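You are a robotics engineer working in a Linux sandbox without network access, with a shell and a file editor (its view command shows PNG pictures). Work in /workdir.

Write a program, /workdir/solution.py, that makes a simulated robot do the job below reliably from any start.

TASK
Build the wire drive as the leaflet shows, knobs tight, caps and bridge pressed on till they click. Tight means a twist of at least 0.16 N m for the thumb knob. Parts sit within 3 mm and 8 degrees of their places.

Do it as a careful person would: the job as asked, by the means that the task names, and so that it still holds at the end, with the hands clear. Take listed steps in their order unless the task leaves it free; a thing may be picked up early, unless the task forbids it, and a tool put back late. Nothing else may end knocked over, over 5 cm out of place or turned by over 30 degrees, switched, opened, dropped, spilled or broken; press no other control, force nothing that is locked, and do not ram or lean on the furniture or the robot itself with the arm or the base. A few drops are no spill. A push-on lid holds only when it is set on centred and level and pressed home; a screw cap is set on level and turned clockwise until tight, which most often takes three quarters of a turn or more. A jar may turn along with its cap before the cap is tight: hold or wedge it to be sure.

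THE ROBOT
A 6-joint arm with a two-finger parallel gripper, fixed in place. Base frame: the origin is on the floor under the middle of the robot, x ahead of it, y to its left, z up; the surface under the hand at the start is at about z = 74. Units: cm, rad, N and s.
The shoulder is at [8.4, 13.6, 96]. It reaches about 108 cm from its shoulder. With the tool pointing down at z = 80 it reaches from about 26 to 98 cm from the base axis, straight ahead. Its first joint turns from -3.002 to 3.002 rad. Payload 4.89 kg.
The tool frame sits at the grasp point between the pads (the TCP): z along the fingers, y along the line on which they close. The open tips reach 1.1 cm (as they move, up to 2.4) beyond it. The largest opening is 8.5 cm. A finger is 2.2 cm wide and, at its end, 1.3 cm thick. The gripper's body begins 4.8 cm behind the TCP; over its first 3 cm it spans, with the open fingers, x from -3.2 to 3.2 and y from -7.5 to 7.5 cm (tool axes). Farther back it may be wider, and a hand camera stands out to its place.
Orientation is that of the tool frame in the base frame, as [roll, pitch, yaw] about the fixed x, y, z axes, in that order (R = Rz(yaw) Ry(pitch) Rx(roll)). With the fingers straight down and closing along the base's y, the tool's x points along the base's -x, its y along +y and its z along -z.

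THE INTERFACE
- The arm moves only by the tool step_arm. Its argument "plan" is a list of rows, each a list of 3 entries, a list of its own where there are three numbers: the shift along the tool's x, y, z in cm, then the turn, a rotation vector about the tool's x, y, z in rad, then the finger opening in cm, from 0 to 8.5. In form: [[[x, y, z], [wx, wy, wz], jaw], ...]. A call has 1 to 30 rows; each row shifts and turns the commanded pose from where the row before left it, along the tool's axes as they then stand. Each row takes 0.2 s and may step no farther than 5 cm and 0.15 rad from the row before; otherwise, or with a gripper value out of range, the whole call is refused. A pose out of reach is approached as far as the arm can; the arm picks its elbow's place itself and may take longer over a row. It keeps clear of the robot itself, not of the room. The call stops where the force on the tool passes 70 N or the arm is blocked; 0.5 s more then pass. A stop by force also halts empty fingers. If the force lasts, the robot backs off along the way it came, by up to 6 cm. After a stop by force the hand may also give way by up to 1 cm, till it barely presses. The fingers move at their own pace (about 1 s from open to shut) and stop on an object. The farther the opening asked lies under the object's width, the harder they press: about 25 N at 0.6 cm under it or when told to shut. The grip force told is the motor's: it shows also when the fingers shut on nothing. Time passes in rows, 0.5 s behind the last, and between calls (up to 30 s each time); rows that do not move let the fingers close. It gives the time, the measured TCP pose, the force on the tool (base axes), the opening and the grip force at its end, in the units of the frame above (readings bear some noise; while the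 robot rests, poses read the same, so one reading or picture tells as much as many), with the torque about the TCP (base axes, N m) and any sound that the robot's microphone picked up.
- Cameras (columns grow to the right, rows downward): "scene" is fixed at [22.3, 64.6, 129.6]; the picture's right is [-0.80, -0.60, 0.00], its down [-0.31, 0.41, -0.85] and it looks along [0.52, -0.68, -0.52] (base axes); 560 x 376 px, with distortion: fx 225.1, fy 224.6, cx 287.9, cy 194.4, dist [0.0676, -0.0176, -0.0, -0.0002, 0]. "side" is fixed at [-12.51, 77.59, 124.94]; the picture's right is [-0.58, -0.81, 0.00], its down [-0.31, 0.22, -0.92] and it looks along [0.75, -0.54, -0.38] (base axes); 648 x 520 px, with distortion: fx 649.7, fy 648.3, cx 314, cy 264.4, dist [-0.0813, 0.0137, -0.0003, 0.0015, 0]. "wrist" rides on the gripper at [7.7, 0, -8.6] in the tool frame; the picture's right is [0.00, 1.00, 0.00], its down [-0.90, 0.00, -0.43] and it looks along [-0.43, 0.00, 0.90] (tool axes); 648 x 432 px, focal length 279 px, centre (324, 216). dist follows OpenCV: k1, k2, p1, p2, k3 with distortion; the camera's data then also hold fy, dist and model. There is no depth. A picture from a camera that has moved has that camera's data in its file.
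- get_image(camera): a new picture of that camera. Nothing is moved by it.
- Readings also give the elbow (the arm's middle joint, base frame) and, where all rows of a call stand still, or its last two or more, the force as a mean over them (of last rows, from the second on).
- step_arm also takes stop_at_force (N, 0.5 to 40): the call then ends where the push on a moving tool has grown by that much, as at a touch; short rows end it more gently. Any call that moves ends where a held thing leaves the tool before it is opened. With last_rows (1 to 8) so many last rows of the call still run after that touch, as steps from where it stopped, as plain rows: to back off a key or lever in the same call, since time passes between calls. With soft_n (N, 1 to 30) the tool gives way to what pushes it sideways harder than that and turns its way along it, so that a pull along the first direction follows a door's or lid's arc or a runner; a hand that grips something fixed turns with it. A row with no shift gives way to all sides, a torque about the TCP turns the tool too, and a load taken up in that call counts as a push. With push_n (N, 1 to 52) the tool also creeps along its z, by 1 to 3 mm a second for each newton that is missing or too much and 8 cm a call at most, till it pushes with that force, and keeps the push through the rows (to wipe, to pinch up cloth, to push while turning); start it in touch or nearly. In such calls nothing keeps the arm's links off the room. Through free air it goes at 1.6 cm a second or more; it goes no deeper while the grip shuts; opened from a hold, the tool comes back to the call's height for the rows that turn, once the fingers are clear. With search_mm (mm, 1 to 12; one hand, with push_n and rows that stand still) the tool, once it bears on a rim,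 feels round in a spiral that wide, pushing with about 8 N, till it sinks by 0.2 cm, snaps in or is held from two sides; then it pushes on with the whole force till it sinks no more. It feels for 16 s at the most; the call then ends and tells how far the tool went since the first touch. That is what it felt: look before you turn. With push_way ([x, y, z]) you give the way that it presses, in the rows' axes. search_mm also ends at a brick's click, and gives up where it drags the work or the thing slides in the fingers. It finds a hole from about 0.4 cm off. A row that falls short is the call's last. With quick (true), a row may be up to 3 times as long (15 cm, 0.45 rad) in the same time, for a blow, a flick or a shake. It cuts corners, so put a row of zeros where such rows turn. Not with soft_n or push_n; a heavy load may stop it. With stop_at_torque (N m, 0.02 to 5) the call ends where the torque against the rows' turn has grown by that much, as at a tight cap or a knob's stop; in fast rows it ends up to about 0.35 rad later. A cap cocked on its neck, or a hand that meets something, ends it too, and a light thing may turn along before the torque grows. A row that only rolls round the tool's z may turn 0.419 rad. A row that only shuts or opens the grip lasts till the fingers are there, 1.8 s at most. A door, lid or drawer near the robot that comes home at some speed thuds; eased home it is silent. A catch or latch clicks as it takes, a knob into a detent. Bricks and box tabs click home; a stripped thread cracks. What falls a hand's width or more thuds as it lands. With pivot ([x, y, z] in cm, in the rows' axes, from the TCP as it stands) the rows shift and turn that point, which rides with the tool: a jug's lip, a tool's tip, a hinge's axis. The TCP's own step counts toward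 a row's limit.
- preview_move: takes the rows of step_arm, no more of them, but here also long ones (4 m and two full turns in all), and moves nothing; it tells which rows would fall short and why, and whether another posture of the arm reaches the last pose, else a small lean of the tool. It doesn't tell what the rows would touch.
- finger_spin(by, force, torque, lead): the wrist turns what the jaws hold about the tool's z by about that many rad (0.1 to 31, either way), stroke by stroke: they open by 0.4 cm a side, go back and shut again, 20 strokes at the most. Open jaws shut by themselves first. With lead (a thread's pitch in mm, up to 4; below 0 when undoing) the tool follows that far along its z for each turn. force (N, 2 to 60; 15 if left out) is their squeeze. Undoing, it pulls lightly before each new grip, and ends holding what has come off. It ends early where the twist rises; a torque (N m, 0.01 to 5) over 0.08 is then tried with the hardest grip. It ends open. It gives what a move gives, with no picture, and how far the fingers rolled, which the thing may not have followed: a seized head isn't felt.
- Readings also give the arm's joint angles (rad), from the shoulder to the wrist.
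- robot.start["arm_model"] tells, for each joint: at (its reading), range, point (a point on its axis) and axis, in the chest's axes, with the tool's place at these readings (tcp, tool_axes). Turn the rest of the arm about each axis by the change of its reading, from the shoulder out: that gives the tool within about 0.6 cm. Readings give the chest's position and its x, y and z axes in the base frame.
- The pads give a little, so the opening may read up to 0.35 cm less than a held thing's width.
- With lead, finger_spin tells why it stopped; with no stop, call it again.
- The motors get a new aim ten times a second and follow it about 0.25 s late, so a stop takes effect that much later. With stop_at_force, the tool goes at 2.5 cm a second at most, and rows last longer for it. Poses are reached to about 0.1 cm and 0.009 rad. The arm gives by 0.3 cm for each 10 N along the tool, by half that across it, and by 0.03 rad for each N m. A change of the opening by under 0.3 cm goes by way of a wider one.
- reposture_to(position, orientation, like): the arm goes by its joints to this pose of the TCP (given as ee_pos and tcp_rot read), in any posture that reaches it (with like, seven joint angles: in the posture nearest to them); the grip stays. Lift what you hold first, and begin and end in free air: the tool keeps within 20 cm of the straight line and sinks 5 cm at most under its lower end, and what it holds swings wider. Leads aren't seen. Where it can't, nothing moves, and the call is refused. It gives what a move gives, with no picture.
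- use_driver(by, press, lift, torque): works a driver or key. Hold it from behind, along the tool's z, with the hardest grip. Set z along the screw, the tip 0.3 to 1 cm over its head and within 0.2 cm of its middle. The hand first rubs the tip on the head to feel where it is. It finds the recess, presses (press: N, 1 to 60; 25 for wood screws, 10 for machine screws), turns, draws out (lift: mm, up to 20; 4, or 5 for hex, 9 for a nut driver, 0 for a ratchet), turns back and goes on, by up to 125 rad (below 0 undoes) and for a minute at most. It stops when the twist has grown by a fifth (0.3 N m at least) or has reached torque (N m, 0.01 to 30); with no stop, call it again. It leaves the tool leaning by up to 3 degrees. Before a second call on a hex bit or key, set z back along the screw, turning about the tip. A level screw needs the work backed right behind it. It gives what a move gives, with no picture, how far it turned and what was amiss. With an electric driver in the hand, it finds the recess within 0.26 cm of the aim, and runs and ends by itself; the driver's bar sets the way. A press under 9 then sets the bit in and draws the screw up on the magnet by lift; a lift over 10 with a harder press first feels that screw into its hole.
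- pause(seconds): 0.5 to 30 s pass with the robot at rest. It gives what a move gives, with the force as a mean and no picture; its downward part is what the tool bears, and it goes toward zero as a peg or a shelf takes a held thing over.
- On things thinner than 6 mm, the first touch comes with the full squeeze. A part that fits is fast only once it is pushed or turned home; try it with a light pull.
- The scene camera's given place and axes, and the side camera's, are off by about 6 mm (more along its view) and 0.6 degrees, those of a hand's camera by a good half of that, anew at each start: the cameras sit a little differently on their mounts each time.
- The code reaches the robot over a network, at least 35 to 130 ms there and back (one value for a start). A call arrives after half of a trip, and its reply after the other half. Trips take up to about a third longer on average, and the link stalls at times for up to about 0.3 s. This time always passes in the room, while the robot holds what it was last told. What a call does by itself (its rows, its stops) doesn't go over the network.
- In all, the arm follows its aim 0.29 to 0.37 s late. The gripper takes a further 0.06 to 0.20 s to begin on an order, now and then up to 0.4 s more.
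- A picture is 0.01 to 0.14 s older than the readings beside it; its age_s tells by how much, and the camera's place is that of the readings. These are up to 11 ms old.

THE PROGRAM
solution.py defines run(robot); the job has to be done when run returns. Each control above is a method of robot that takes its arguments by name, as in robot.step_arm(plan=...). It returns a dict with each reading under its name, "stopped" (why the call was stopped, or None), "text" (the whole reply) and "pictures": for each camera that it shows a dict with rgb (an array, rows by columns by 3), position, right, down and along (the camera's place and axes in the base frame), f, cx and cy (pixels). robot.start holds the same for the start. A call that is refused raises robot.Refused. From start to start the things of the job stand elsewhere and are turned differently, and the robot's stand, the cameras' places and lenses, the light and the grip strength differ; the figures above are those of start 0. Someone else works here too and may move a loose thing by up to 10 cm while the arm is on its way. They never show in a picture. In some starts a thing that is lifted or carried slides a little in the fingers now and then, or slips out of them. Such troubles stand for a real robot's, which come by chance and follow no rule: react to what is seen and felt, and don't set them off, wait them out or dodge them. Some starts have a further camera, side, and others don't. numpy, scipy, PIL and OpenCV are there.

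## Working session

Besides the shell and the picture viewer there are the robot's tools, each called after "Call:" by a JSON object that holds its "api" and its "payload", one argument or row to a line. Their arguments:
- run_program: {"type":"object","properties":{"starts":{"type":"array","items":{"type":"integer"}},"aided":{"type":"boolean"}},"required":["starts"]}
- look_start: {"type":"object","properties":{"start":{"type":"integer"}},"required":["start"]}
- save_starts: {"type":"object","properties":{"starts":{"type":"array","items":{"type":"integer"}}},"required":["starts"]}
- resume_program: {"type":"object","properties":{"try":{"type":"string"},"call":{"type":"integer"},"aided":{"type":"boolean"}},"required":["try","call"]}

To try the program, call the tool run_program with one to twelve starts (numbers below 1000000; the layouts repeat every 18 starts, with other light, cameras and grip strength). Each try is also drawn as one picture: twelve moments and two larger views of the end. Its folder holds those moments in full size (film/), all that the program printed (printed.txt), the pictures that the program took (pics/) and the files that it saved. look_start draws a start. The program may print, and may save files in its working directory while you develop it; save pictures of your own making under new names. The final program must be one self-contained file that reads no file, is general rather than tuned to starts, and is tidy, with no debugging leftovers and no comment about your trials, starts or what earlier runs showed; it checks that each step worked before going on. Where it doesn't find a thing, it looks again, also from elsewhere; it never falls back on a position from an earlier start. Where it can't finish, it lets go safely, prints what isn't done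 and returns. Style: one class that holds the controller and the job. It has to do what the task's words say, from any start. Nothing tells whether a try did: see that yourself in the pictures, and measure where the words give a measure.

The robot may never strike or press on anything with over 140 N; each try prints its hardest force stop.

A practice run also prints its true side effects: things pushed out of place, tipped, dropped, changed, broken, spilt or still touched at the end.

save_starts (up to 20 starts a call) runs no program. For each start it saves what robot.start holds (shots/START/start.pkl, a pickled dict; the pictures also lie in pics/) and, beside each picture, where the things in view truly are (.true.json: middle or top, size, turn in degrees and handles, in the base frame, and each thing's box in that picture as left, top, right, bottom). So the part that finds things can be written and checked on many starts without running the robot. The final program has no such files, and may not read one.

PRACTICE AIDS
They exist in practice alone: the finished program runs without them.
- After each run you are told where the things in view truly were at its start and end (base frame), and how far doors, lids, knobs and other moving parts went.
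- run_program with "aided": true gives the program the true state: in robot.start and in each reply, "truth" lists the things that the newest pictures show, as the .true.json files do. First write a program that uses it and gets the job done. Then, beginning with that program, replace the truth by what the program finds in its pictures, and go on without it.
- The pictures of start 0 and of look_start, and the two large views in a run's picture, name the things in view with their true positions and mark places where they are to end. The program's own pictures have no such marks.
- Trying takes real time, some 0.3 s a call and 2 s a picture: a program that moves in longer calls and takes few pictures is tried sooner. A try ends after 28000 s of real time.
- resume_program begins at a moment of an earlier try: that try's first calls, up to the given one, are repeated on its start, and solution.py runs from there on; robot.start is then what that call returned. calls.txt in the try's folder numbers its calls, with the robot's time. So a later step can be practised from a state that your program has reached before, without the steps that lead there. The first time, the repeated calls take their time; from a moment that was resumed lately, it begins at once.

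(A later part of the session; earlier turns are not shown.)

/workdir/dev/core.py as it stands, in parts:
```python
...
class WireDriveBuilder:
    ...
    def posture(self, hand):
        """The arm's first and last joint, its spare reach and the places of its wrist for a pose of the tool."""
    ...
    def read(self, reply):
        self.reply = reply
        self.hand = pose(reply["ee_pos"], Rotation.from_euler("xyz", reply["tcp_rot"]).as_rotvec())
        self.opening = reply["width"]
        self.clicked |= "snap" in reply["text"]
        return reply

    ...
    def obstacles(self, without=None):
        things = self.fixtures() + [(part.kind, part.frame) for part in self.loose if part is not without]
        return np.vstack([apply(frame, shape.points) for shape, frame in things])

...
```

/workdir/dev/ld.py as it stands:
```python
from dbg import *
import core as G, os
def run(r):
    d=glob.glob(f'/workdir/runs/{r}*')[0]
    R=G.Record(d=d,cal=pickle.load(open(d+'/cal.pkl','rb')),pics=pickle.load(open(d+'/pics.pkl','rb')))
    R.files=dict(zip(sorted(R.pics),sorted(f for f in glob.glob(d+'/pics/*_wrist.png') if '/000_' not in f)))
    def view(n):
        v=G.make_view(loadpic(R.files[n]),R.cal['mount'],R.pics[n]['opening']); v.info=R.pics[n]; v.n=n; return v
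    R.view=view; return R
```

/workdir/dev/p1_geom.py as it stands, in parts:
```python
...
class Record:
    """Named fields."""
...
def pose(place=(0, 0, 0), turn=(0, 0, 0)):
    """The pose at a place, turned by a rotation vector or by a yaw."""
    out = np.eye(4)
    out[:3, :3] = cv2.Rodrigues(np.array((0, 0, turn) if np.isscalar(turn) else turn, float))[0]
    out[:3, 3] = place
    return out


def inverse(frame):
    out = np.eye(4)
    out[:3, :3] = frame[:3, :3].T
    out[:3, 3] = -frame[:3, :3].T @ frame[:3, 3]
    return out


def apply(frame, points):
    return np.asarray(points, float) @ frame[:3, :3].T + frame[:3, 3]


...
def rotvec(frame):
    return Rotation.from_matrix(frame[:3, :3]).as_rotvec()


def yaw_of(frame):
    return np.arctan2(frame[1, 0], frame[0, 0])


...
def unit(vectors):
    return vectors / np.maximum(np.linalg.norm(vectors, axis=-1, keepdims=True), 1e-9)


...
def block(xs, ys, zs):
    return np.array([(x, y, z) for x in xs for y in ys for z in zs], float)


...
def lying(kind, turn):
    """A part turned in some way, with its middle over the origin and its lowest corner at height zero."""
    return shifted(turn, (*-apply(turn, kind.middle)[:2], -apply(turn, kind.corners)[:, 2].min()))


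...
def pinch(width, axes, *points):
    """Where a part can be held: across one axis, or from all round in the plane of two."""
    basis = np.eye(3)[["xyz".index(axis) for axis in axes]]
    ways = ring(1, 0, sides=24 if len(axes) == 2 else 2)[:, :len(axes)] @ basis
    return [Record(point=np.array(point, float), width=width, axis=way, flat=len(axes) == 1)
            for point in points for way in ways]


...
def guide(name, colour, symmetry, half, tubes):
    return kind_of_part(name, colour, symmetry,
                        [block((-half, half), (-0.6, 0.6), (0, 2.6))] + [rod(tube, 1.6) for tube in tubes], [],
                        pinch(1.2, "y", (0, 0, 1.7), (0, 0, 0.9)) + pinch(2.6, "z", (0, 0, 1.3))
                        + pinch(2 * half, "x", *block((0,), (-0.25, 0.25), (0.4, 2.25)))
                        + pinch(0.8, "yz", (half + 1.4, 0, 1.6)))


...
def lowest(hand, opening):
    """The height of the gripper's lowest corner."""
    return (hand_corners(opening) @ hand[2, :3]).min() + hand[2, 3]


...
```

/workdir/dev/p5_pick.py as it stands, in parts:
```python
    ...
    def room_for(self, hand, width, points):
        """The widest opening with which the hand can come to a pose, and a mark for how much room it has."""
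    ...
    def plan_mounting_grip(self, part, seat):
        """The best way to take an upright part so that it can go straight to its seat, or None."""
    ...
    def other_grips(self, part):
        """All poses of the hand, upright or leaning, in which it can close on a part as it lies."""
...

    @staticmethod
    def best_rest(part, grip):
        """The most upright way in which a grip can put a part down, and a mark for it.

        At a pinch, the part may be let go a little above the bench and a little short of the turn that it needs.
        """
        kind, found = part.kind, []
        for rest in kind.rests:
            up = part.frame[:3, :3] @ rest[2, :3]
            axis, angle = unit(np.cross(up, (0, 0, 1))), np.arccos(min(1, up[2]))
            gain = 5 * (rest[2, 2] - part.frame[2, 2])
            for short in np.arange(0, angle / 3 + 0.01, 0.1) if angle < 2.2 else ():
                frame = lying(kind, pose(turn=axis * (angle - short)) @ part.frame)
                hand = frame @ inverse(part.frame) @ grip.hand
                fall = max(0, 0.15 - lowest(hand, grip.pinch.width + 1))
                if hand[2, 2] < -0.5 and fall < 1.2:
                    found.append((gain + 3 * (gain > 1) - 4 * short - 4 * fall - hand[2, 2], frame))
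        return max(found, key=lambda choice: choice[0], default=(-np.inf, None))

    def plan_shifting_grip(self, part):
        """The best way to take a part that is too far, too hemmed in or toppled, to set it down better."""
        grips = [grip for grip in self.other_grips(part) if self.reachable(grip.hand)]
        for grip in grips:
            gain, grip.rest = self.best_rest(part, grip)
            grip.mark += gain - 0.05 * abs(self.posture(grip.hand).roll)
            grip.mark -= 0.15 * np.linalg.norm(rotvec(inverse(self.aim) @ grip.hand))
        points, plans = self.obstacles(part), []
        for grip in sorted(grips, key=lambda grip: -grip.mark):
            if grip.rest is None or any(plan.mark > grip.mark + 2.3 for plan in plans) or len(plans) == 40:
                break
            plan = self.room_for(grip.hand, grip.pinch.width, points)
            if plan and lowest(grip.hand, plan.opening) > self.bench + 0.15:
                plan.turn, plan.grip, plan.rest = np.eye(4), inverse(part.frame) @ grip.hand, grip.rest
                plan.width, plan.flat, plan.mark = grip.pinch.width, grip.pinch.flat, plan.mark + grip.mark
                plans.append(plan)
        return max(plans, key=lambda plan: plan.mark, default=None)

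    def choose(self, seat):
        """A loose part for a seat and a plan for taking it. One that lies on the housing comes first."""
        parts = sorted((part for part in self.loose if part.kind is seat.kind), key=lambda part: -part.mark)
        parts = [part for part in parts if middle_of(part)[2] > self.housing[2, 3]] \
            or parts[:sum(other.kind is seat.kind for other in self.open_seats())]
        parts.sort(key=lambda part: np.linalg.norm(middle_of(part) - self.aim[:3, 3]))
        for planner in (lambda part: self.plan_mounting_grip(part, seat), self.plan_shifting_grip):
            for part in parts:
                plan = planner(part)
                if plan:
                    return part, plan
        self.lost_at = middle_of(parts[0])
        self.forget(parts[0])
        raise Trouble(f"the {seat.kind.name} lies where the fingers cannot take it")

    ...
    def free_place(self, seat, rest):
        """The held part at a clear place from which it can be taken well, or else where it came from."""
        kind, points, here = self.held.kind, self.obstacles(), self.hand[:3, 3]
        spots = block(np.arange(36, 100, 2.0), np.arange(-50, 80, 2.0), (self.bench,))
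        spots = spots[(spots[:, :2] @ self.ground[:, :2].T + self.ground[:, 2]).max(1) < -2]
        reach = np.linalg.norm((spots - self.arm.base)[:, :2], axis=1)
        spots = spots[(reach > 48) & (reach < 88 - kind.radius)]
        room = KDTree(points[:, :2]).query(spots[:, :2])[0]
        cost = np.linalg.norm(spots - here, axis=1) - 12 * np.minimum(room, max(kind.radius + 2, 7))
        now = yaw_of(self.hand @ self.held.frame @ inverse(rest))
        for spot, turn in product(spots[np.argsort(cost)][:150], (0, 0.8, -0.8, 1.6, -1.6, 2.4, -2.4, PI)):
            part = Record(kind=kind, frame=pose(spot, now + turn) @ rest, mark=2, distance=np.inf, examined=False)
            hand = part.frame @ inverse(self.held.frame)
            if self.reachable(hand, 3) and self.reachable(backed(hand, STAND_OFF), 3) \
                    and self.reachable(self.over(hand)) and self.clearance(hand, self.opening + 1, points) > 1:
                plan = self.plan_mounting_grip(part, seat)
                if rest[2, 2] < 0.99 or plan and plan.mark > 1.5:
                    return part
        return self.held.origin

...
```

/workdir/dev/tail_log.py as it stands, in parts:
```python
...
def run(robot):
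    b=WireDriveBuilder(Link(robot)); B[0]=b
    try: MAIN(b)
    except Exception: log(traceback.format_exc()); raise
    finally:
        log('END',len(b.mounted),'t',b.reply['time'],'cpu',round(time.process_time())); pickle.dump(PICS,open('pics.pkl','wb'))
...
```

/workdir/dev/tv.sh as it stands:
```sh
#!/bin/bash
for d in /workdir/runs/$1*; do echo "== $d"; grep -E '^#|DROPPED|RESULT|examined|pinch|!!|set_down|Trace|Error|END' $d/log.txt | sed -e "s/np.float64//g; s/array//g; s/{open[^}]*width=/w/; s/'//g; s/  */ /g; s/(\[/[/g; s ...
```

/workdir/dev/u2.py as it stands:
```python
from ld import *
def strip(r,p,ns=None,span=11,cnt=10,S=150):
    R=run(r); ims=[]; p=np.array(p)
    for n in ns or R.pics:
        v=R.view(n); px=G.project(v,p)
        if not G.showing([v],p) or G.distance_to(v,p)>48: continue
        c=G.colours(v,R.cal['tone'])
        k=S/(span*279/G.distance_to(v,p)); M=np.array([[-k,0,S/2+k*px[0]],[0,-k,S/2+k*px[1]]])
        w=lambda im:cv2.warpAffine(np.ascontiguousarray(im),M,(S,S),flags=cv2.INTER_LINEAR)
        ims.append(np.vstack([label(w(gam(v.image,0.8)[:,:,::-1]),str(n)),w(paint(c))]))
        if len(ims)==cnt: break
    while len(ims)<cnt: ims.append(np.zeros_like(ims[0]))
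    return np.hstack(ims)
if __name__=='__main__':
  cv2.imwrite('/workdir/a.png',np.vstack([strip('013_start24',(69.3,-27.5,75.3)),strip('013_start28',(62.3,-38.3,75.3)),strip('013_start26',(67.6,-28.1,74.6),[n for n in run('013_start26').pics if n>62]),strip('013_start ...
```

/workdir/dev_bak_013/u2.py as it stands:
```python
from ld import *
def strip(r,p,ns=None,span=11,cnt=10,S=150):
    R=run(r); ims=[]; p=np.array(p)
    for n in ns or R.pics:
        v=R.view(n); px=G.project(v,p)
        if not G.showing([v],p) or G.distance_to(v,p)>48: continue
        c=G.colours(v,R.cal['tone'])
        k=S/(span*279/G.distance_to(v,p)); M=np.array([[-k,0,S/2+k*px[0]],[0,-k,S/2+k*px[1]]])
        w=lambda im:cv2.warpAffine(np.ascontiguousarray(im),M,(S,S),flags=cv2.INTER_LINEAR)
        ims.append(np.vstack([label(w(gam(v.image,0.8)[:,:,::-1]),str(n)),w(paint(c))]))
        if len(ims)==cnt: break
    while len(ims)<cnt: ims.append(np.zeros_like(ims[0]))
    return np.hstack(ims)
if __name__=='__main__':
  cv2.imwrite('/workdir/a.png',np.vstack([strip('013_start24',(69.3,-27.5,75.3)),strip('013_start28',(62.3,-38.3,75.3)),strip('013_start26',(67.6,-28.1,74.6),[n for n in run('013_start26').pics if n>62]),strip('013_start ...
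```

```bash
cd /workdir/dev; bash tv.sh 015 170
```

```text
== /workdir/runs/015_start32
# 41 <tensioner -8.6> t 74.4 cpu 56
RESULT trouble the tensioner slipped out of the fingers
# 51 <tensioner -8.6> t 121.6 cpu 58
 examined [(<tensioner [52.9 6.1 74.8] up1.0 m1.75>, [0., 0., 1.], TRUE[0.02 0.06 0.09] yaw-0 tilt0)]
DROPPED [[66.4, 57.6, 74.9], 0), [55.9, -12.6, 74.9], 0)]
 examined [(<tensioner [ 55.1 -11.3 74.8] up1.0 m1.63>, [0., 0., 1.], TRUE[ 0.01 -0. 0.09] yaw0 tilt0)]
RESULT TRUE[-0.02 -0.05 -0.08] yaw-1 tilt0
# 102 <tensioner -8.6> t 351.9 cpu 198
DROPPED [[66.4, 57.6, 74.9], 0), [72.8, -12.4, 74.9], 90)]
 examined [(<tensioner [ 73.4 -11. 74.8] up-0.0 m1.58>, [ 0.01, 1. , -0. ], TRUE[0.03 0.02 0.11] yaw90 tilt90)]
 grasp t 465.7 <tensioner [ 73.4 -11. 74.8] up-0.0 m1.58> w0.55} lean 0.26 (pinch, [ 0. , 0.3, -1. ], [ 5.5, -0.1, 0.9]) w 0.56 38.2 TRUE[-0.04 0.01 -0.12] yaw50 tilt90
 set_down up [-0.02 0.77 0.63]
 examined [(<tensioner [71.5 -7.8 74.8] up1.0 m1.69>, [0., 0., 1.], TRUE[-0.04 -0.01 0.09] yaw0 tilt0)]
RESULT TRUE[-0.01 -0.02 -0.08] yaw-1 tilt0
# 160 <yellow cap -4.5> t 536.0 cpu 273
DROPPED [[67.6, 33.3, 74.6], 0), [81.4, 5.4, 74.9], 90)]
 examined [(<yellow cap [81.3 5.4 74.9] up0.0 m1.85>, [-1., 0., 0.], TRUE[-0.01 0.05 0.03] yaw0 tilt90)]
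 grasp t 619.1 <yellow cap [81.3 5.5 74.9] up0.0 m1.85> w1.88} lean 0.48 (pinch, [ 0., 1., -0.], [ 0.1, -0. , 0.6]) w 1.87 38.6 TRUE[ 0.07 0.01 -0.23] yaw0 tilt90
 set_down up [-0.39 -0. 0.92]
 !! 195 set_down the yellow cap slipped out of the fingers [79.11 5.72 85.47] t 623.2 stopped in row 18: the held thing left the tool; the commanded pose is now the measu
 examined [(<yellow cap [67.7 33.3 74.7] up1.0 m1.86>, [0., 0., 1.], TRUE[-0.05 0.02 0.03] yaw0 tilt0)]
RESULT TRUE[ 0. -0. -0.08] yaw0 tilt0
# 215 <drive roll -4.5> t 672.9 cpu 305
DROPPED [[82.6, 30.5, 76.0], 90), [46.2, -15.7, 74.6], 0)]
 !! 270 search the drive roll was not found [66.18 28.38 94.21] t 784.1 None
 examined [(<drive roll [ 46.2 -15.7 74.5] up1.0 m1.80>, [0., 0., 1.], TRUE[ 0.01 -0.02 0.07] yaw-0 tilt0)]
RESULT TRUE[ 0. -0.05 -0.01] yaw-0 tilt0
# 290 <right red arm 1.3> t 832.7 cpu 330
DROPPED [[61.5, -25.8, 75.7], 0)]
 examined [(<right red arm [ 61.8 -25.6 74.7] up1.0 m1.98>, [0., 0., 1.], TRUE[ 0.03 -0.03 0.08] yaw-1 tilt0)]
RESULT TRUE[ 0.03 -0.05 -0.06] yaw-1 tilt0
# 327 <right red arm 1.3> t 919.9 cpu 347
DROPPED [[59.3, -33.5, 75.4], 90)]
 examined [(<right red arm [ 59.6 -32.5 75.4] up0.0 m1.83>, [0., 1., 0.], TRUE[-0.02 0.02 0.08] yaw0 tilt90)]
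 grasp t 1001.7 <right red arm [ 59.6 -32.5 75.4] up0.0 m1.83> w1.90} lean 0.64 (pinch, [-1., 0., -0.], [ 7.3, -0.4, 2.1]) w 1.92 33.7 TRUE[-0.01 0.11 -0.1 ] yaw0 tilt90
 set_down up [ 0. -0. 1.]
 examined [(<right red arm [ 64.2 -27.8 74.7] up1.0 m1.97>, [0., 0., 1.], TRUE[ 0.01 -0.03 0.08] yaw0 tilt0)]
RESULT TRUE[ 0.03 -0.04 -0.1 ] yaw0 tilt0
# 384 <outlet guide 11.2> t 1057.3 cpu 374
DROPPED [[62.1, -37.5, 75.3], 0)]
 examined [(<outlet guide [ 61.3 -37.4 75.3] up1.0 m1.73>, [0., 0., 1.], TRUE[ 0.02 -0.02 0.07] yaw-0 tilt0)]
RESULT TRUE[-0.04 -0.04 -0.06] yaw-0 tilt0
# 423 <middle guide 0.0> t 1144.8 cpu 389
DROPPED [[82.0, -23.4, 74.6], 90)]
 examined [(<middle guide [ 82. -23.3 74.5] up0.0 m1.41>, [ 0., -1., 0.], TRUE[ 0.03 -0. 0.07] yaw-0 tilt90)]
 grasp t 1223.0 <middle guide [ 82. -23.3 74.5] up0.0 m1.41> w1.60} lean 0.48 (pinch, [-1., 0., 0.], [-0. , -0.2, -0.2]) w 1.6 35.5 TRUE[ 0.06 -0.05 -0.05] yaw1 tilt90
 set_down up [-0. -0.48 0.88]
 examined [(<middle guide [ 80.2 -22.1 74.5] up0.0 m1.51>, [0., 1., 0.], TRUE[0.01 0.04 0.07] yaw0 tilt90)]
 grasp t 1272.9 <middle guide [ 80.2 -22.1 74.5] up0.0 m1.51> w1.60} lean 0.48 (pinch, [ 1., 0., -0.], [ 0. , 0.2, -0.2]) w 1.58 35.2 TRUE[ 0.09 -0.04 -0.04] yaw0 tilt90
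 set_down up [-0. 0.48 0.88]
 examined [(<middle guide [ 80.1 -22.1 74.5] up0.0 m1.50>, [ 0., -1., 0.], TRUE[0.01 0.05 0.07] yaw-0 tilt90)]
 grasp t 1323.7 <middle guide [ 80. -22.1 74.5] up0.0 m1.50> w1.60} lean 0.48 (pinch, [-1., -0., 0.], [ 0. , -0.2, -0.2]) w 1.61 35.6 TRUE[ 0.05 0.07 -0.06] yaw-0 tilt90
 set_down up [ 0. -0.48 0.88]
 examined [(<middle guide [ 80.1 -22.5 74.5] up0.0 m1.52>, [0., 1., 0.], TRUE[-0.05 -0.02 0.07] yaw0 tilt90)]
 grasp t 1381.4 <middle guide [ 80.1 -22.6 74.5] up0.0 m1.52> w1.60} lean 0.8 (pinch, [-1., 0., 0.], [-0. , 0.7, -0.4]) w 1.59 36.0 TRUE[ 0.01 -0.06 -0.11] yaw-1 tilt90
 set_down up [-0. 0.48 0.88]
 examined [(<middle guide [ 79.9 -21.5 74.5] up0.0 m1.50>, [ 0., -1., 0.], TRUE[-0.01 0.04 0.07] yaw0 tilt90)]
 grasp t 1430.5 <middle guide [ 79.9 -21.5 74.5] up0.0 m1.50> w1.60} lean 0.8 (pinch, [1., 0., 0.], [ 0. , -0.7, -0.4]) w 1.62 35.8 TRUE[ 0.01 -0.01 -0.12] yaw-1 tilt90
 set_down up [-0. -0.48 0.88]
 examined [(<middle guide [ 80.7 -21.2 74.5] up0.0 m1.50>, [ 0., -1., 0.], TRUE[-0.02 0.04 0.07] yaw-0 tilt90)]
 !! 546 fetch no good hold was found on the middle guide [ 81.53 -18.9 82.31] t 1464.5 None
 grasp t 1478.6 <middle guide [ 80.6 -21.1 74.5] up0.0 m1.50> w1.60} lean 0.48 (pinch, [-1., -0., -0.], [-0. , -0.2, -0.2]) w 1.61 35.6 TRUE[ 0.01 0.03 -0.08] yaw-0 tilt9
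 set_down up [ 0. -0.48 0.88]
 examined [(<middle guide [ 79.7 -21.8 74.5] up0.0 m1.52>, [ 0., -1., 0.], TRUE[ 0.03 -0.02 0.07] yaw0 tilt90)]
 grasp t 1526.0 <middle guide [ 79.7 -21.8 74.5] up0.0 m1.52> w1.60} lean 0.48 (pinch, [-1., 0., 0.], [ 0. , -0.2, -0.2]) w 1.6 36.1 TRUE[ 0.01 -0.11 -0.08] yaw1 tilt90
 set_down up [-0. -0.48 0.88]
 examined [(<middle guide [ 79.9 -22. 74.5] up0.0 m1.49>, [ 0., -1., 0.], TRUE[ 0.04 -0.01 0.07] yaw-0 tilt90)]
 grasp t 1574.4 <middle guide [ 79.9 -22.1 74.5] up0.0 m1.49> w1.60} lean 0.48 (pinch, [-1., -0., -0.], [-0. , -0.2, -0.2]) w 1.62 36.1 TRUE[ 0.01 0. -0.08] yaw-0 tilt90
 set_down up [ 0. -0.48 0.88]
 examined [(<middle guide [ 79.9 -22. 74.5] up0.0 m1.50>, [0., 1., 0.], TRUE[0.01 0.01 0.07] yaw0 tilt90)]
 grasp t 1630.8 <middle guide [ 79.9 -22.1 74.5] up0.0 m1.50> w1.60} lean 0.8 (pinch, [-1., 0., -0.], [ 0. , 0.7, -0.4]) w 1.59 36.3 TRUE[-0.02 0.02 -0.09] yaw-1 tilt90
 set_down up [0. 0.48 0.88]
 examined [(<middle guide [ 80.2 -21.8 74.5] up0.0 m1.47>, [0., 1., 0.], TRUE[-0.02 0.03 0.07] yaw0 tilt90)]
 grasp t 1683.5 <middle guide [ 80.2 -21.9 74.5] up0.0 m1.47> w1.60} lean 0.81 (pinch, [-1., -0., -0.], [-0. , 0.7, -0.4]) w 1.58 35.8 TRUE[ 0. 0.07 -0.11] yaw0 tilt90
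 set_down up [0. 0.48 0.88]
 examined [(<middle guide [ 79.8 -22. 74.5] up0.0 m1.49>, [0., 1., 0.], TRUE[0.03 0.05 0.07] yaw1 tilt90)]
 !! 644 fetch no good hold was found on the middle guide [ 80.8 -19.72 82.01] t 1719.8 None
 grasp t 1734.1 <middle guide [ 79.8 -22. 74.5] up0.0 m1.49> w1.60} lean 0.47 (pinch, [ 1., -0., -0.], [-0. , 0.2, -0.2]) w 1.58 35.4 TRUE[-0.09 0.04 -0.13] yaw-1 tilt90
 set_down up [-0. 0.48 0.88]
 examined [(<middle guide [ 80.7 -21.6 74.5] up0.0 m1.48>, [ 0., -1., 0.], TRUE[-0.03 0.02 0.07] yaw-0 tilt90)]
 grasp t 1782.1 <middle guide [ 80.7 -21.6 74.5] up0.0 m1.48> w1.60} lean 0.48 (pinch, [-1., -0., 0.], [ 0. , -0.2, -0.2]) w 1.61 35.1 TRUE[ 0.07 0.02 -0.05] yaw-0 tilt90
 set_down up [-0. -0.48 0.88]
 examined [(<middle guide [ 79.8 -22.3 74.5] up0.0 m1.50>, [ 0., -1., 0.], TRUE[-0.05 -0.02 0.07] yaw0 tilt90)]
 grasp t 1833.1 <middle guide [ 79.8 -22.3 74.5] up0.0 m1.50> w1.60} lean 0.48 (pinch, [-1., 0., 0.], [ 0. , -0.2, -0.2]) w 1.59 35.3 TRUE[ 0.09 0. -0.04] yaw-1 tilt90
 set_down up [-0. -0.48 0.88]
 examined [(<middle guide [ 80.4 -21.6 74.5] up0.0 m1.51>, [ 0., -1., 0.], TRUE[-0.05 -0.02 0.07] yaw0 tilt90)]
 grasp t 1882.4 <middle guide [ 80.4 -21.6 74.5] up0.0 m1.51> w1.60} lean 0.48 (pinch, [-1., -0., -0.], [ 0. , -0.2, -0.2]) w 1.57 35.8 TRUE[-0. 0.06 -0.08] yaw-1 tilt90
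 set_down up [ 0. -0.48 0.88]
 examined [(<middle guide [ 80.1 -22.2 74.5] up0.0 m1.51>, [ 0., -1., 0.], TRUE[0.01 0.06 0.07] yaw-1 tilt90)]
 grasp t 1932.8 <middle guide [ 80.1 -22.2 74.5] up0.0 m1.51> w1.60} lean 0.49 (pinch, [-1., -0., 0.], [ 0. , -0.2, -0.2]) w 1.61 35.9 TRUE[ 0.01 0.01 -0.08] yaw-1 tilt90
 set_down up [-0. -0.48 0.88]
 examined [(<middle guide [ 79.9 -21.7 74.5] up0.0 m1.51>, [0., 1., 0.], TRUE[0.01 0.04 0.07] yaw-0 tilt90)]
 !! 743 fetch no good hold was found on the middle guide [ 80.04 -14.35 79.88] t 1975.2 None
RESULT FAILED
END 0 t 1978.3 cpu 582
== /workdir/runs/015_start33
# 41 <tensioner -8.6> t 73.2 cpu 52
DROPPED [[63.3, 52.2, 74.9], 0), [67.1, -19.0, 74.9], 0)]
 examined [(<tensioner [61.9 51.5 74.8] up1.0 m1.56>, [0., 0., 1.], TRUE[ 0.03 -0.06 0.06] yaw-0 tilt0)]
 grasp t 237.1 <tensioner [61.9 51.5 74.8] up1.0 m1.56> w0.55} lean 0.0 (pinch, [ 0., -1., 0.], [5.5, 0. , 0.3]) w 0.59 25.4 TRUE[-0.02 -0.03 -0.06] yaw-0 tilt0
 examined [(<tensioner [59.8 50.1 74.8] up1.0 m1.56>, [0., 0., 1.], TRUE[-0. 0.01 0.06] yaw0 tilt0)]
RESULT TRUE[-0.02 0.06 -0.06] yaw-0 tilt0
# 99 <tensioner -8.6> t 303.6 cpu 163
DROPPED [[60.2, 57.5, 74.9], 0), [67.1, -19.0, 74.9], 0)]
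 examined [(<tensioner [59. 56.6 74.8] up1.0 m1.58>, [0., 0., 1.], TRUE[ 0.05 -0.09 0.06] yaw-0 tilt0)]
RESULT TRUE[-0.03 -0.01 -0.09] yaw-0 tilt0
# 136 <tensioner -8.6> t 416.8 cpu 209
DROPPED [[63.6, 52.3, 74.9], 0), [67.1, -19.0, 74.9], 0)]
 examined [(<tensioner [62.4 51.4 74.8] up1.0 m1.59>, [0., 0., 1.], TRUE[ 0.02 -0.06 0.06] yaw-0 tilt0)]
RESULT TRUE[-0.05 0.01 0. ] yaw-0 tilt0
# 174 <yellow cap -4.5> t 530.5 cpu 254
DROPPED [[67.4, 73.0, 74.6], 0), [93.9, 20.8, 74.9], 90)]
 examined [(<yellow cap [93.8 20.7 74.9] up0.0 m1.84>, [-1., 0., 0.], TRUE[ 0.08 -0.05 0.01] yaw0 tilt90)]
 grasp t 611.1 <yellow cap [93.8 20.7 74.9] up0.0 m1.84> w1.30} lean 0.0 (pinch, [ 0., 0., -1.], [ 0.6, -0.5, 0.6]) w 1.26 26.3 TRUE[-0.06 -0.06 -0.11] yaw0 tilt91
 set_down up [-1. 0. 0.]
 examined [(<yellow cap [88.1 14.1 74.9] up0.0 m1.85>, [-1., 0., 0.], TRUE[-0.01 -0.05 0.01] yaw0 tilt90)]
 grasp t 652.5 <yellow cap [88.1 14.1 74.9] up0.0 m1.85> w1.88} lean 0.16 (pinch, [-0., -1., 0.], [ 0.5, -0. , 1.1]) w 1.88 27.3 TRUE[ 0.06 0.01 -0.12] yaw0 tilt90
 set_down up [-0.39 -0. 0.92]
 examined [(<yellow cap [86. 11.5 74.8] up1.0 m1.87>, [0., 0., 1.], TRUE[ 0.07 -0.06 0. ] yaw0 tilt0)]
RESULT TRUE[ 0.13 -0.03 -0.03] yaw0 tilt0
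# 249 <drive roll -4.5> t 707.7 cpu 293
DROPPED [[70.8, 58.2, 74.6], 0), [71.3, -44.8, 76.0], 90)]
 examined [(<drive roll [70.8 58.2 74.6] up1.0 m1.88>, [0., 0., 1.], TRUE[ 0.04 -0. 0.05] yaw1 tilt0)]
 !! 310 search the drive roll was not found [64.19 50.29 84.23] t 837.8 None
RESULT TRUE[-0.01 0.01 -0.08] yaw-3 tilt0
# 324 <right red arm 1.3> t 862.0 cpu 320
DROPPED [[48.2, 14.1, 75.7], 0)]
 examined [(<right red arm [47.8 13.9 74.7] up1.0 m1.93>, [0., 0., 1.], TRUE[0.02 0.04 0.06] yaw-0 tilt0)]
RESULT TRUE[-0.02 0.05 -0.08] yaw-0 tilt0
# 362 <right red arm 1.3> t 950.0 cpu 335
DROPPED [[55.1, 14.3, 75.7], 0)]
 examined [(<right red arm [54.7 14.4 74.7] up1.0 m1.93>, [0., 0., 1.], TRUE[ 0.03 -0.05 0.06] yaw-0 tilt0)]
RESULT TRUE[ 0.02 -0.04 -0.04] yaw-0 tilt0
# 401 <outlet guide 11.2> t 1036.9 cpu 353
DROPPED [[68.9, 5.8, 74.7], 83)]
 examined [(<outlet guide [68.8 6.6 74.6] up0.0 m1.34>, [0., 1., 0.], TRUE[0.06 0.03 0.15] yaw0 tilt83)]
 grasp t 1111.9 <outlet guide [68.8 6.6 74.6] up0.0 m1.34> w2.60} lean 0.0 (pinch, [-0., 0., 1.], [-0. , -0.3, 1.3]) w 2.72 26.9 TRUE[ 0.05 0.04 -0.15] yaw0 tilt83
 set_down up [0. 1. 0.]
 examined [(<outlet guide [68. 2.1 74.6] up0.0 m1.62>, [0., 1., 0.], TRUE[0.05 0. 0.05] yaw0 tilt90)]
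 grasp t 1156.9 <outlet guide [67.9 2.1 74.6] up0.0 m1.62> w2.40} lean 0.8 (pinch, [-1., -0., 0.], [-0. , 0.7, -0.4]) w 2.38 24.7 TRUE[-0.13 -0.03 0.07] yaw-0 tilt90
 set_down up [-0. 0.48 0.88]
 examined [(<outlet guide [67.8 1.9 74.6] up0.0 m1.62>, [0., 1., 0.], TRUE[0.07 0.02 0.05] yaw-0 tilt90)]
 grasp t 1203.5 <outlet guide [67.8 1.9 74.6] up0.0 m1.62> w2.40} lean 0.8 (pinch, [-1., -0., -0.], [ 0. , 0.7, -0.4]) w 2.41 24.5 TRUE[-0.09 0. 0.02] yaw1 tilt90
 set_down up [0. 0.48 0.88]
 examined [(<outlet guide [67.8 2. 74.6] up0.0 m1.63>, [0., 1., 0.], TRUE[0.04 0.01 0.05] yaw0 tilt90)]
 grasp t 1251.9 <outlet guide [67.8 1.9 74.6] up0.0 m1.63> w2.40} lean 0.8 (pinch, [-1., -0., 0.], [-0. , 0.7, -0.4]) w 2.38 24.8 TRUE[-0.07 0.03 0.01] yaw1 tilt90
 set_down up [-0. 0.48 0.88]
 examined [(<outlet guide [68.1 2.2 74.6] up0.0 m1.63>, [0., 1., 0.], TRUE[0.07 0.01 0.05] yaw1 tilt90)]
 grasp t 1296.0 <outlet guide [68.1 2.2 74.6] up0.0 m1.63> w2.40} lean 0.8 (pinch, [-1., -0., -0.], [-0. , 0.7, -0.4]) w 2.45 25.4 TRUE[-0.11 -0.02 0.04] yaw0 tilt90
 set_down up [0. 0.48 0.88]
 examined [(<outlet guide [67.9 2.2 74.6] up0.0 m1.66>, [0., 1., 0.], TRUE[-0. -0.03 0.05] yaw0 tilt90)]
 !! 516 fetch no good hold was found on the outlet guide [63.7 2.63 81.13] t 1332.6 None
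 !! 521 grasp the outlet guide was not where the fingers came down [67.05 2.84 77.49] t 1343.8 stopped in row 11: the force on the tool changed by as much as was asked; t
 examined [(<outlet guide [68. 2. 74.6] up0.0 m1.64>, [0., 1., 0.], TRUE[-0. -0.01 0.05] yaw0 tilt90)]
 grasp t 1451.2 <outlet guide [67.9 2. 74.6] up0.0 m1.64> w2.40} lean 0.8 (pinch, [-1., -0., -0.], [ 0. , 0.7, -0.4]) w 2.42 23.7 TRUE[-0.13 0. 0.07] yaw2 tilt90
 set_down up [0. 0.48 0.88]
 examined [(<outlet guide [68. 2. 74.6] up0.0 m1.66>, [0., 1., 0.], TRUE[ 0. -0.02 0.05] yaw1 tilt90)]
 grasp t 1495.6 <outlet guide [67.9 2. 74.6] up0.0 m1.66> w2.40} lean 0.79 (pinch, [-1., 0., -0.], [ 0. , 0.7, -0.4]) w 2.38 25.7 TRUE[-0.05 -0.21 -0.02] yaw-2 tilt90
 set_down up [0. 0.48 0.88]
 examined [(<outlet guide [68.2 2. 74.6] up0.0 m1.65>, [0., 1., 0.], TRUE[ 0.03 -0. 0.05] yaw-0 tilt90)]
 grasp t 1542.7 <outlet guide [68.2 2. 74.6] up0.0 m1.65> w2.40} lean 0.8 (pinch, [-1., 0., 0.], [-0. , 0.7, -0.4]) w 2.39 25.1 TRUE[-0.08 -0. 0.01] yaw-1 tilt90
 set_down up [0. 0.48 0.88]
 examined [(<outlet guide [67.7 1.9 74.6] up0.0 m1.64>, [0., 1., 0.], TRUE[ 0.04 -0.03 0.05] yaw-1 tilt90)]
 !! 602 fetch no good hold was found on the outlet guide [63.29 2.06 81.26] t 1578.6 None
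RESULT FAILED
# 603 <middle guide 0.0> t 1580.8 cpu 469
DROPPED [[80.9, -6.2, 74.6], 90)]
 examined [(<middle guide [80.8 -6.1 74.6] up0.0 m1.44>, [0., 1., 0.], TRUE[ 0.01 -0.04 0.05] yaw-0 tilt90)]
 grasp t 1650.2 <middle guide [80.8 -6.1 74.6] up0.0 m1.44> w1.60} lean 0.96 (pinch, [ 1., -0., 0.], [0. , 0.9, 1.6]) w 1.62 24.5 TRUE[0.06 0.03 0. ] yaw-0 tilt90
 examined [(<middle guide [78. -4. 75.3] up1.0 m1.36>, [0., 0., 1.], TRUE[0.08 0. 0.05] yaw0 tilt0)]
RESULT TRUE[0.01 0.04 0.01] yaw1 tilt0
END 0 t 1702.6 cpu 484
```

```bash
cd /workdir/dev; cat v7.py; cat > w1.py <<'E'
from u2 import *
R=run('015_start32'); print(R.cal['leaflet'][:3,3], G.yaw_of(R.cal['leaflet']))
print([(n,[t['centre'] for t in R.pics[n]['truth'] if t['name']=='drive roll' and t['tilt']>10]) for n in R.pics if 215<n<290])
cv2.imwrite('/workdir/a.png',strip('015_start32',(82.6,30.5,76),[n for n in R.pics if 225<n<275]))
E
python w1.py
```

```text
import sys,time; sys.path.insert(0,'/workdir/dev')
import core as G, numpy as np, pickle
np.set_printoptions(suppress=True,precision=2)
st=pickle.load(open('/workdir/shots/0/start.pkl','rb'))
class Rb: start=st
b=G.WireDriveBuilder(Rb); b.housing=G.pose((66,15,77),-np.pi/2)
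for k in G.KINDS:
    if k in (G.OUTLET,G.PRESSURE_ROLL,G.LEFT_ARM): continue
    for r in k.rests[1:]:
        t=time.time(); out=[]
        for yaw in (0.3,1.9):
            part=G.Record(kind=k,frame=G.pose((60,-20,74),yaw)@r); p=b.plan_shifting_grip(part)
            h=p.rest@p.grip
            out.append(f"w{p.width} tip{G.apply(p.grip,(0,0,G.finger_reach(p.width)))} lean{np.arccos(-(part.frame@p.grip)[2,2]):.2f}>{np.arccos(-h[2,2]):.2f} up{p.rest[2,:3]} fall{max(0,.15-G.lowest(h,p.width+1)):.2f}")
        print(k.name[:8],r[2,:3],' | '.join(dict.fromkeys(out)),round(time.time()-t))
[83.484 20.291 74.   ] -1.6115998632970887
[(217, []), (222, []), (227, [[82.6, 30.5, 76.0]]), (230, [[82.6, 30.5, 76.0]]), (232, [[82.6, 30.5, 76.0]]), (234, [[82.6, 30.5, 76.0]]), (236, [[82.6, 30.5, 76.0]]), (238, [[82.6, 30.5, 76.0]]), (240, [[82.6, 30.5, 76.0]]), (242, [[82.6, 30.5, 76.0]]), (244, [[82.6, 30.5, 76.0]]), (246, [[82.6, 30.5, 76.0]]), (248, [[82.6, 30.5, 76.0]]), (250, [[82.6, 30.5, 76.0]]), (252, [[82.6, 30.5, 76.0]]), (254, [[82.6, 30.5, 76.0]]), (256, [[82.6, 30.5, 76.0]]), (258, [[82.6, 30.5, 76.0]]), (260, [[82.6, 30.5, 76.0]]), (262, [[82.6, 30.5, 76.0]]), (264, [[82.6, 30.5, 76.0]]), (266, [[82.6, 30.5, 76.0]]), (268, [[82.6, 30.5, 76.0]]), (270, [[82.6, 30.5, 76.0]]), (273, [[82.6, 30.5, 76.0]]), (275, [[82.6, 30.5, 76.0]]), (277, [[82.6, 30.5, 76.0]]), (279, [[82.6, 30.5, 76.0]]), (284, [[82.6, 30.5, 76.0]]), (286, [[82.6, 30.5, 76.0]])]
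```

View /workdir/a.png

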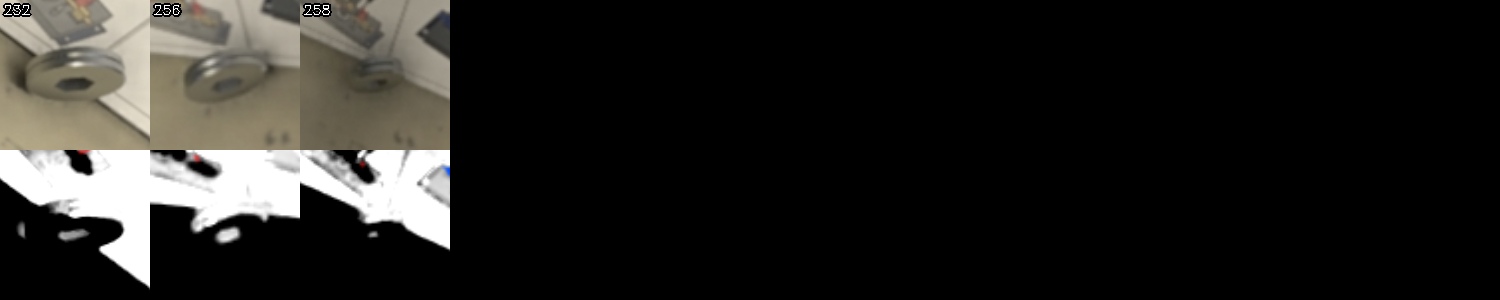

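```bash
cd /workdir/dev; python - <<'E'
import re
s=open('p1_geom.py').read()
s=s.replace('''pinch(2 * half, "x", *block((0,), (-0.25, 0.25), (0.4, 2.25)))''','''pinch(2 * half, "x", *block((0,), (-0.3, 0.3), (0.4, 2.3)))''')
open('p1_geom.py','w').write(s)
s=open('p5_pick.py').read()
a=s.index('    @staticmethod\n    def best_rest'); b=s.index('    def choose(')
s=s[:a]+'''    @staticmethod
    def best_rest(part, grip):
        """The most upright way in which a grip can put a part down, and a mark for it.

        A squat part may be let go a little above the bench and a little short of the turn that it needs.
        """
        kind, found = part.kind, []
        for rest in kind.rests:
            up, size = part.frame[:3, :3] @ rest[2, :3], np.ptp(apply(rest, kind.corners), axis=0)
            axis, angle = unit(np.cross(up, (0, 0, 1))), np.arccos(min(1, up[2]))
            gain, squat = 5 * (rest[2, 2] - part.frame[2, 2]), min(1.3, size[:2].min() / size[2])
            for short in np.arange(0, min(angle, squat) / 3 + 0.01, 0.1) if angle < 2.2 else ():
                frame = lying(kind, pose(turn=axis * (angle - short)) @ part.frame)
                hand = frame @ inverse(part.frame) @ grip.hand
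                fall = max(0, 0.15 - lowest(hand, grip.pinch.width + 1))
                if hand[2, 2] < -0.5 and fall < 0.9 * squat:
                    found.append((gain + 3 * (gain > 1) - 4 * short - 4 * fall - hand[2, 2], frame))
        return max(found, key=lambda choice: choice[0], default=(-np.inf, None))

    def shifting_grips(self, part):
        """The grips with which a part can be put down again, in its own frame and the best first."""
        grips = []
        for grip in self.other_grips(part):
            gain, rest = self.best_rest(part, grip)
            if rest is not None:
                grips.append(Record(turn=np.eye(4), grip=inverse(part.frame) @ grip.hand, rest=rest,
                                    width=grip.pinch.width, flat=grip.pinch.flat, mark=grip.mark + gain))
        return sorted(grips, key=lambda grip: -grip.mark)

    def plan_shifting_grip(self, part, grips):
        """The best of some grips for a part that is too far, too hemmed in or toppled, or None."""
        points, plans = self.obstacles(part), []
        for grip in grips:
            if any(plan.mark > grip.mark + 2.1 for plan in plans) or len(plans) == 40:
                break
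            hand = part.frame @ grip.grip
            room = self.room_for(hand, grip.width, points)
            if room and lowest(hand, room.opening) > self.bench + 0.15:
                effort = 0.05 * abs(self.posture(hand).roll) + 0.15 * np.linalg.norm(rotvec(inverse(self.aim) @ hand))
                plans.append(Record(**{**vars(grip), "opening": room.opening, "mark": grip.mark + room.mark - effort}))
        return max(plans, key=lambda plan: plan.mark, default=None)

'''+s[b:]
s=s.replace('''        for planner in (lambda part: self.plan_mounting_grip(part, seat), self.plan_shifting_grip):
''','''        for planner in (lambda part: self.plan_mounting_grip(part, seat),
                        lambda part: self.plan_shifting_grip(part, self.shifting_grips(part))):
''')
old=s[s.index("        now = yaw_of(self.hand @ self.held.frame @ inverse(rest))"):s.index("        return self.held.origin")]
new='''        now = yaw_of(self.hand @ self.held.frame @ inverse(rest))
        toppled = rest[2, 2] < 0.99 and Record(kind=kind, frame=pose(spots[0]) @ lying(kind, self.settled(kind, rest)))
'''
open('p5_pick.py','w').write(s)
E
grep -n "rest\[2, 2\] < 0.99" p5_pick.py
```

```text
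186:                if rest[2, 2] < 0.99 or plan and plan.mark > 1.5:
```

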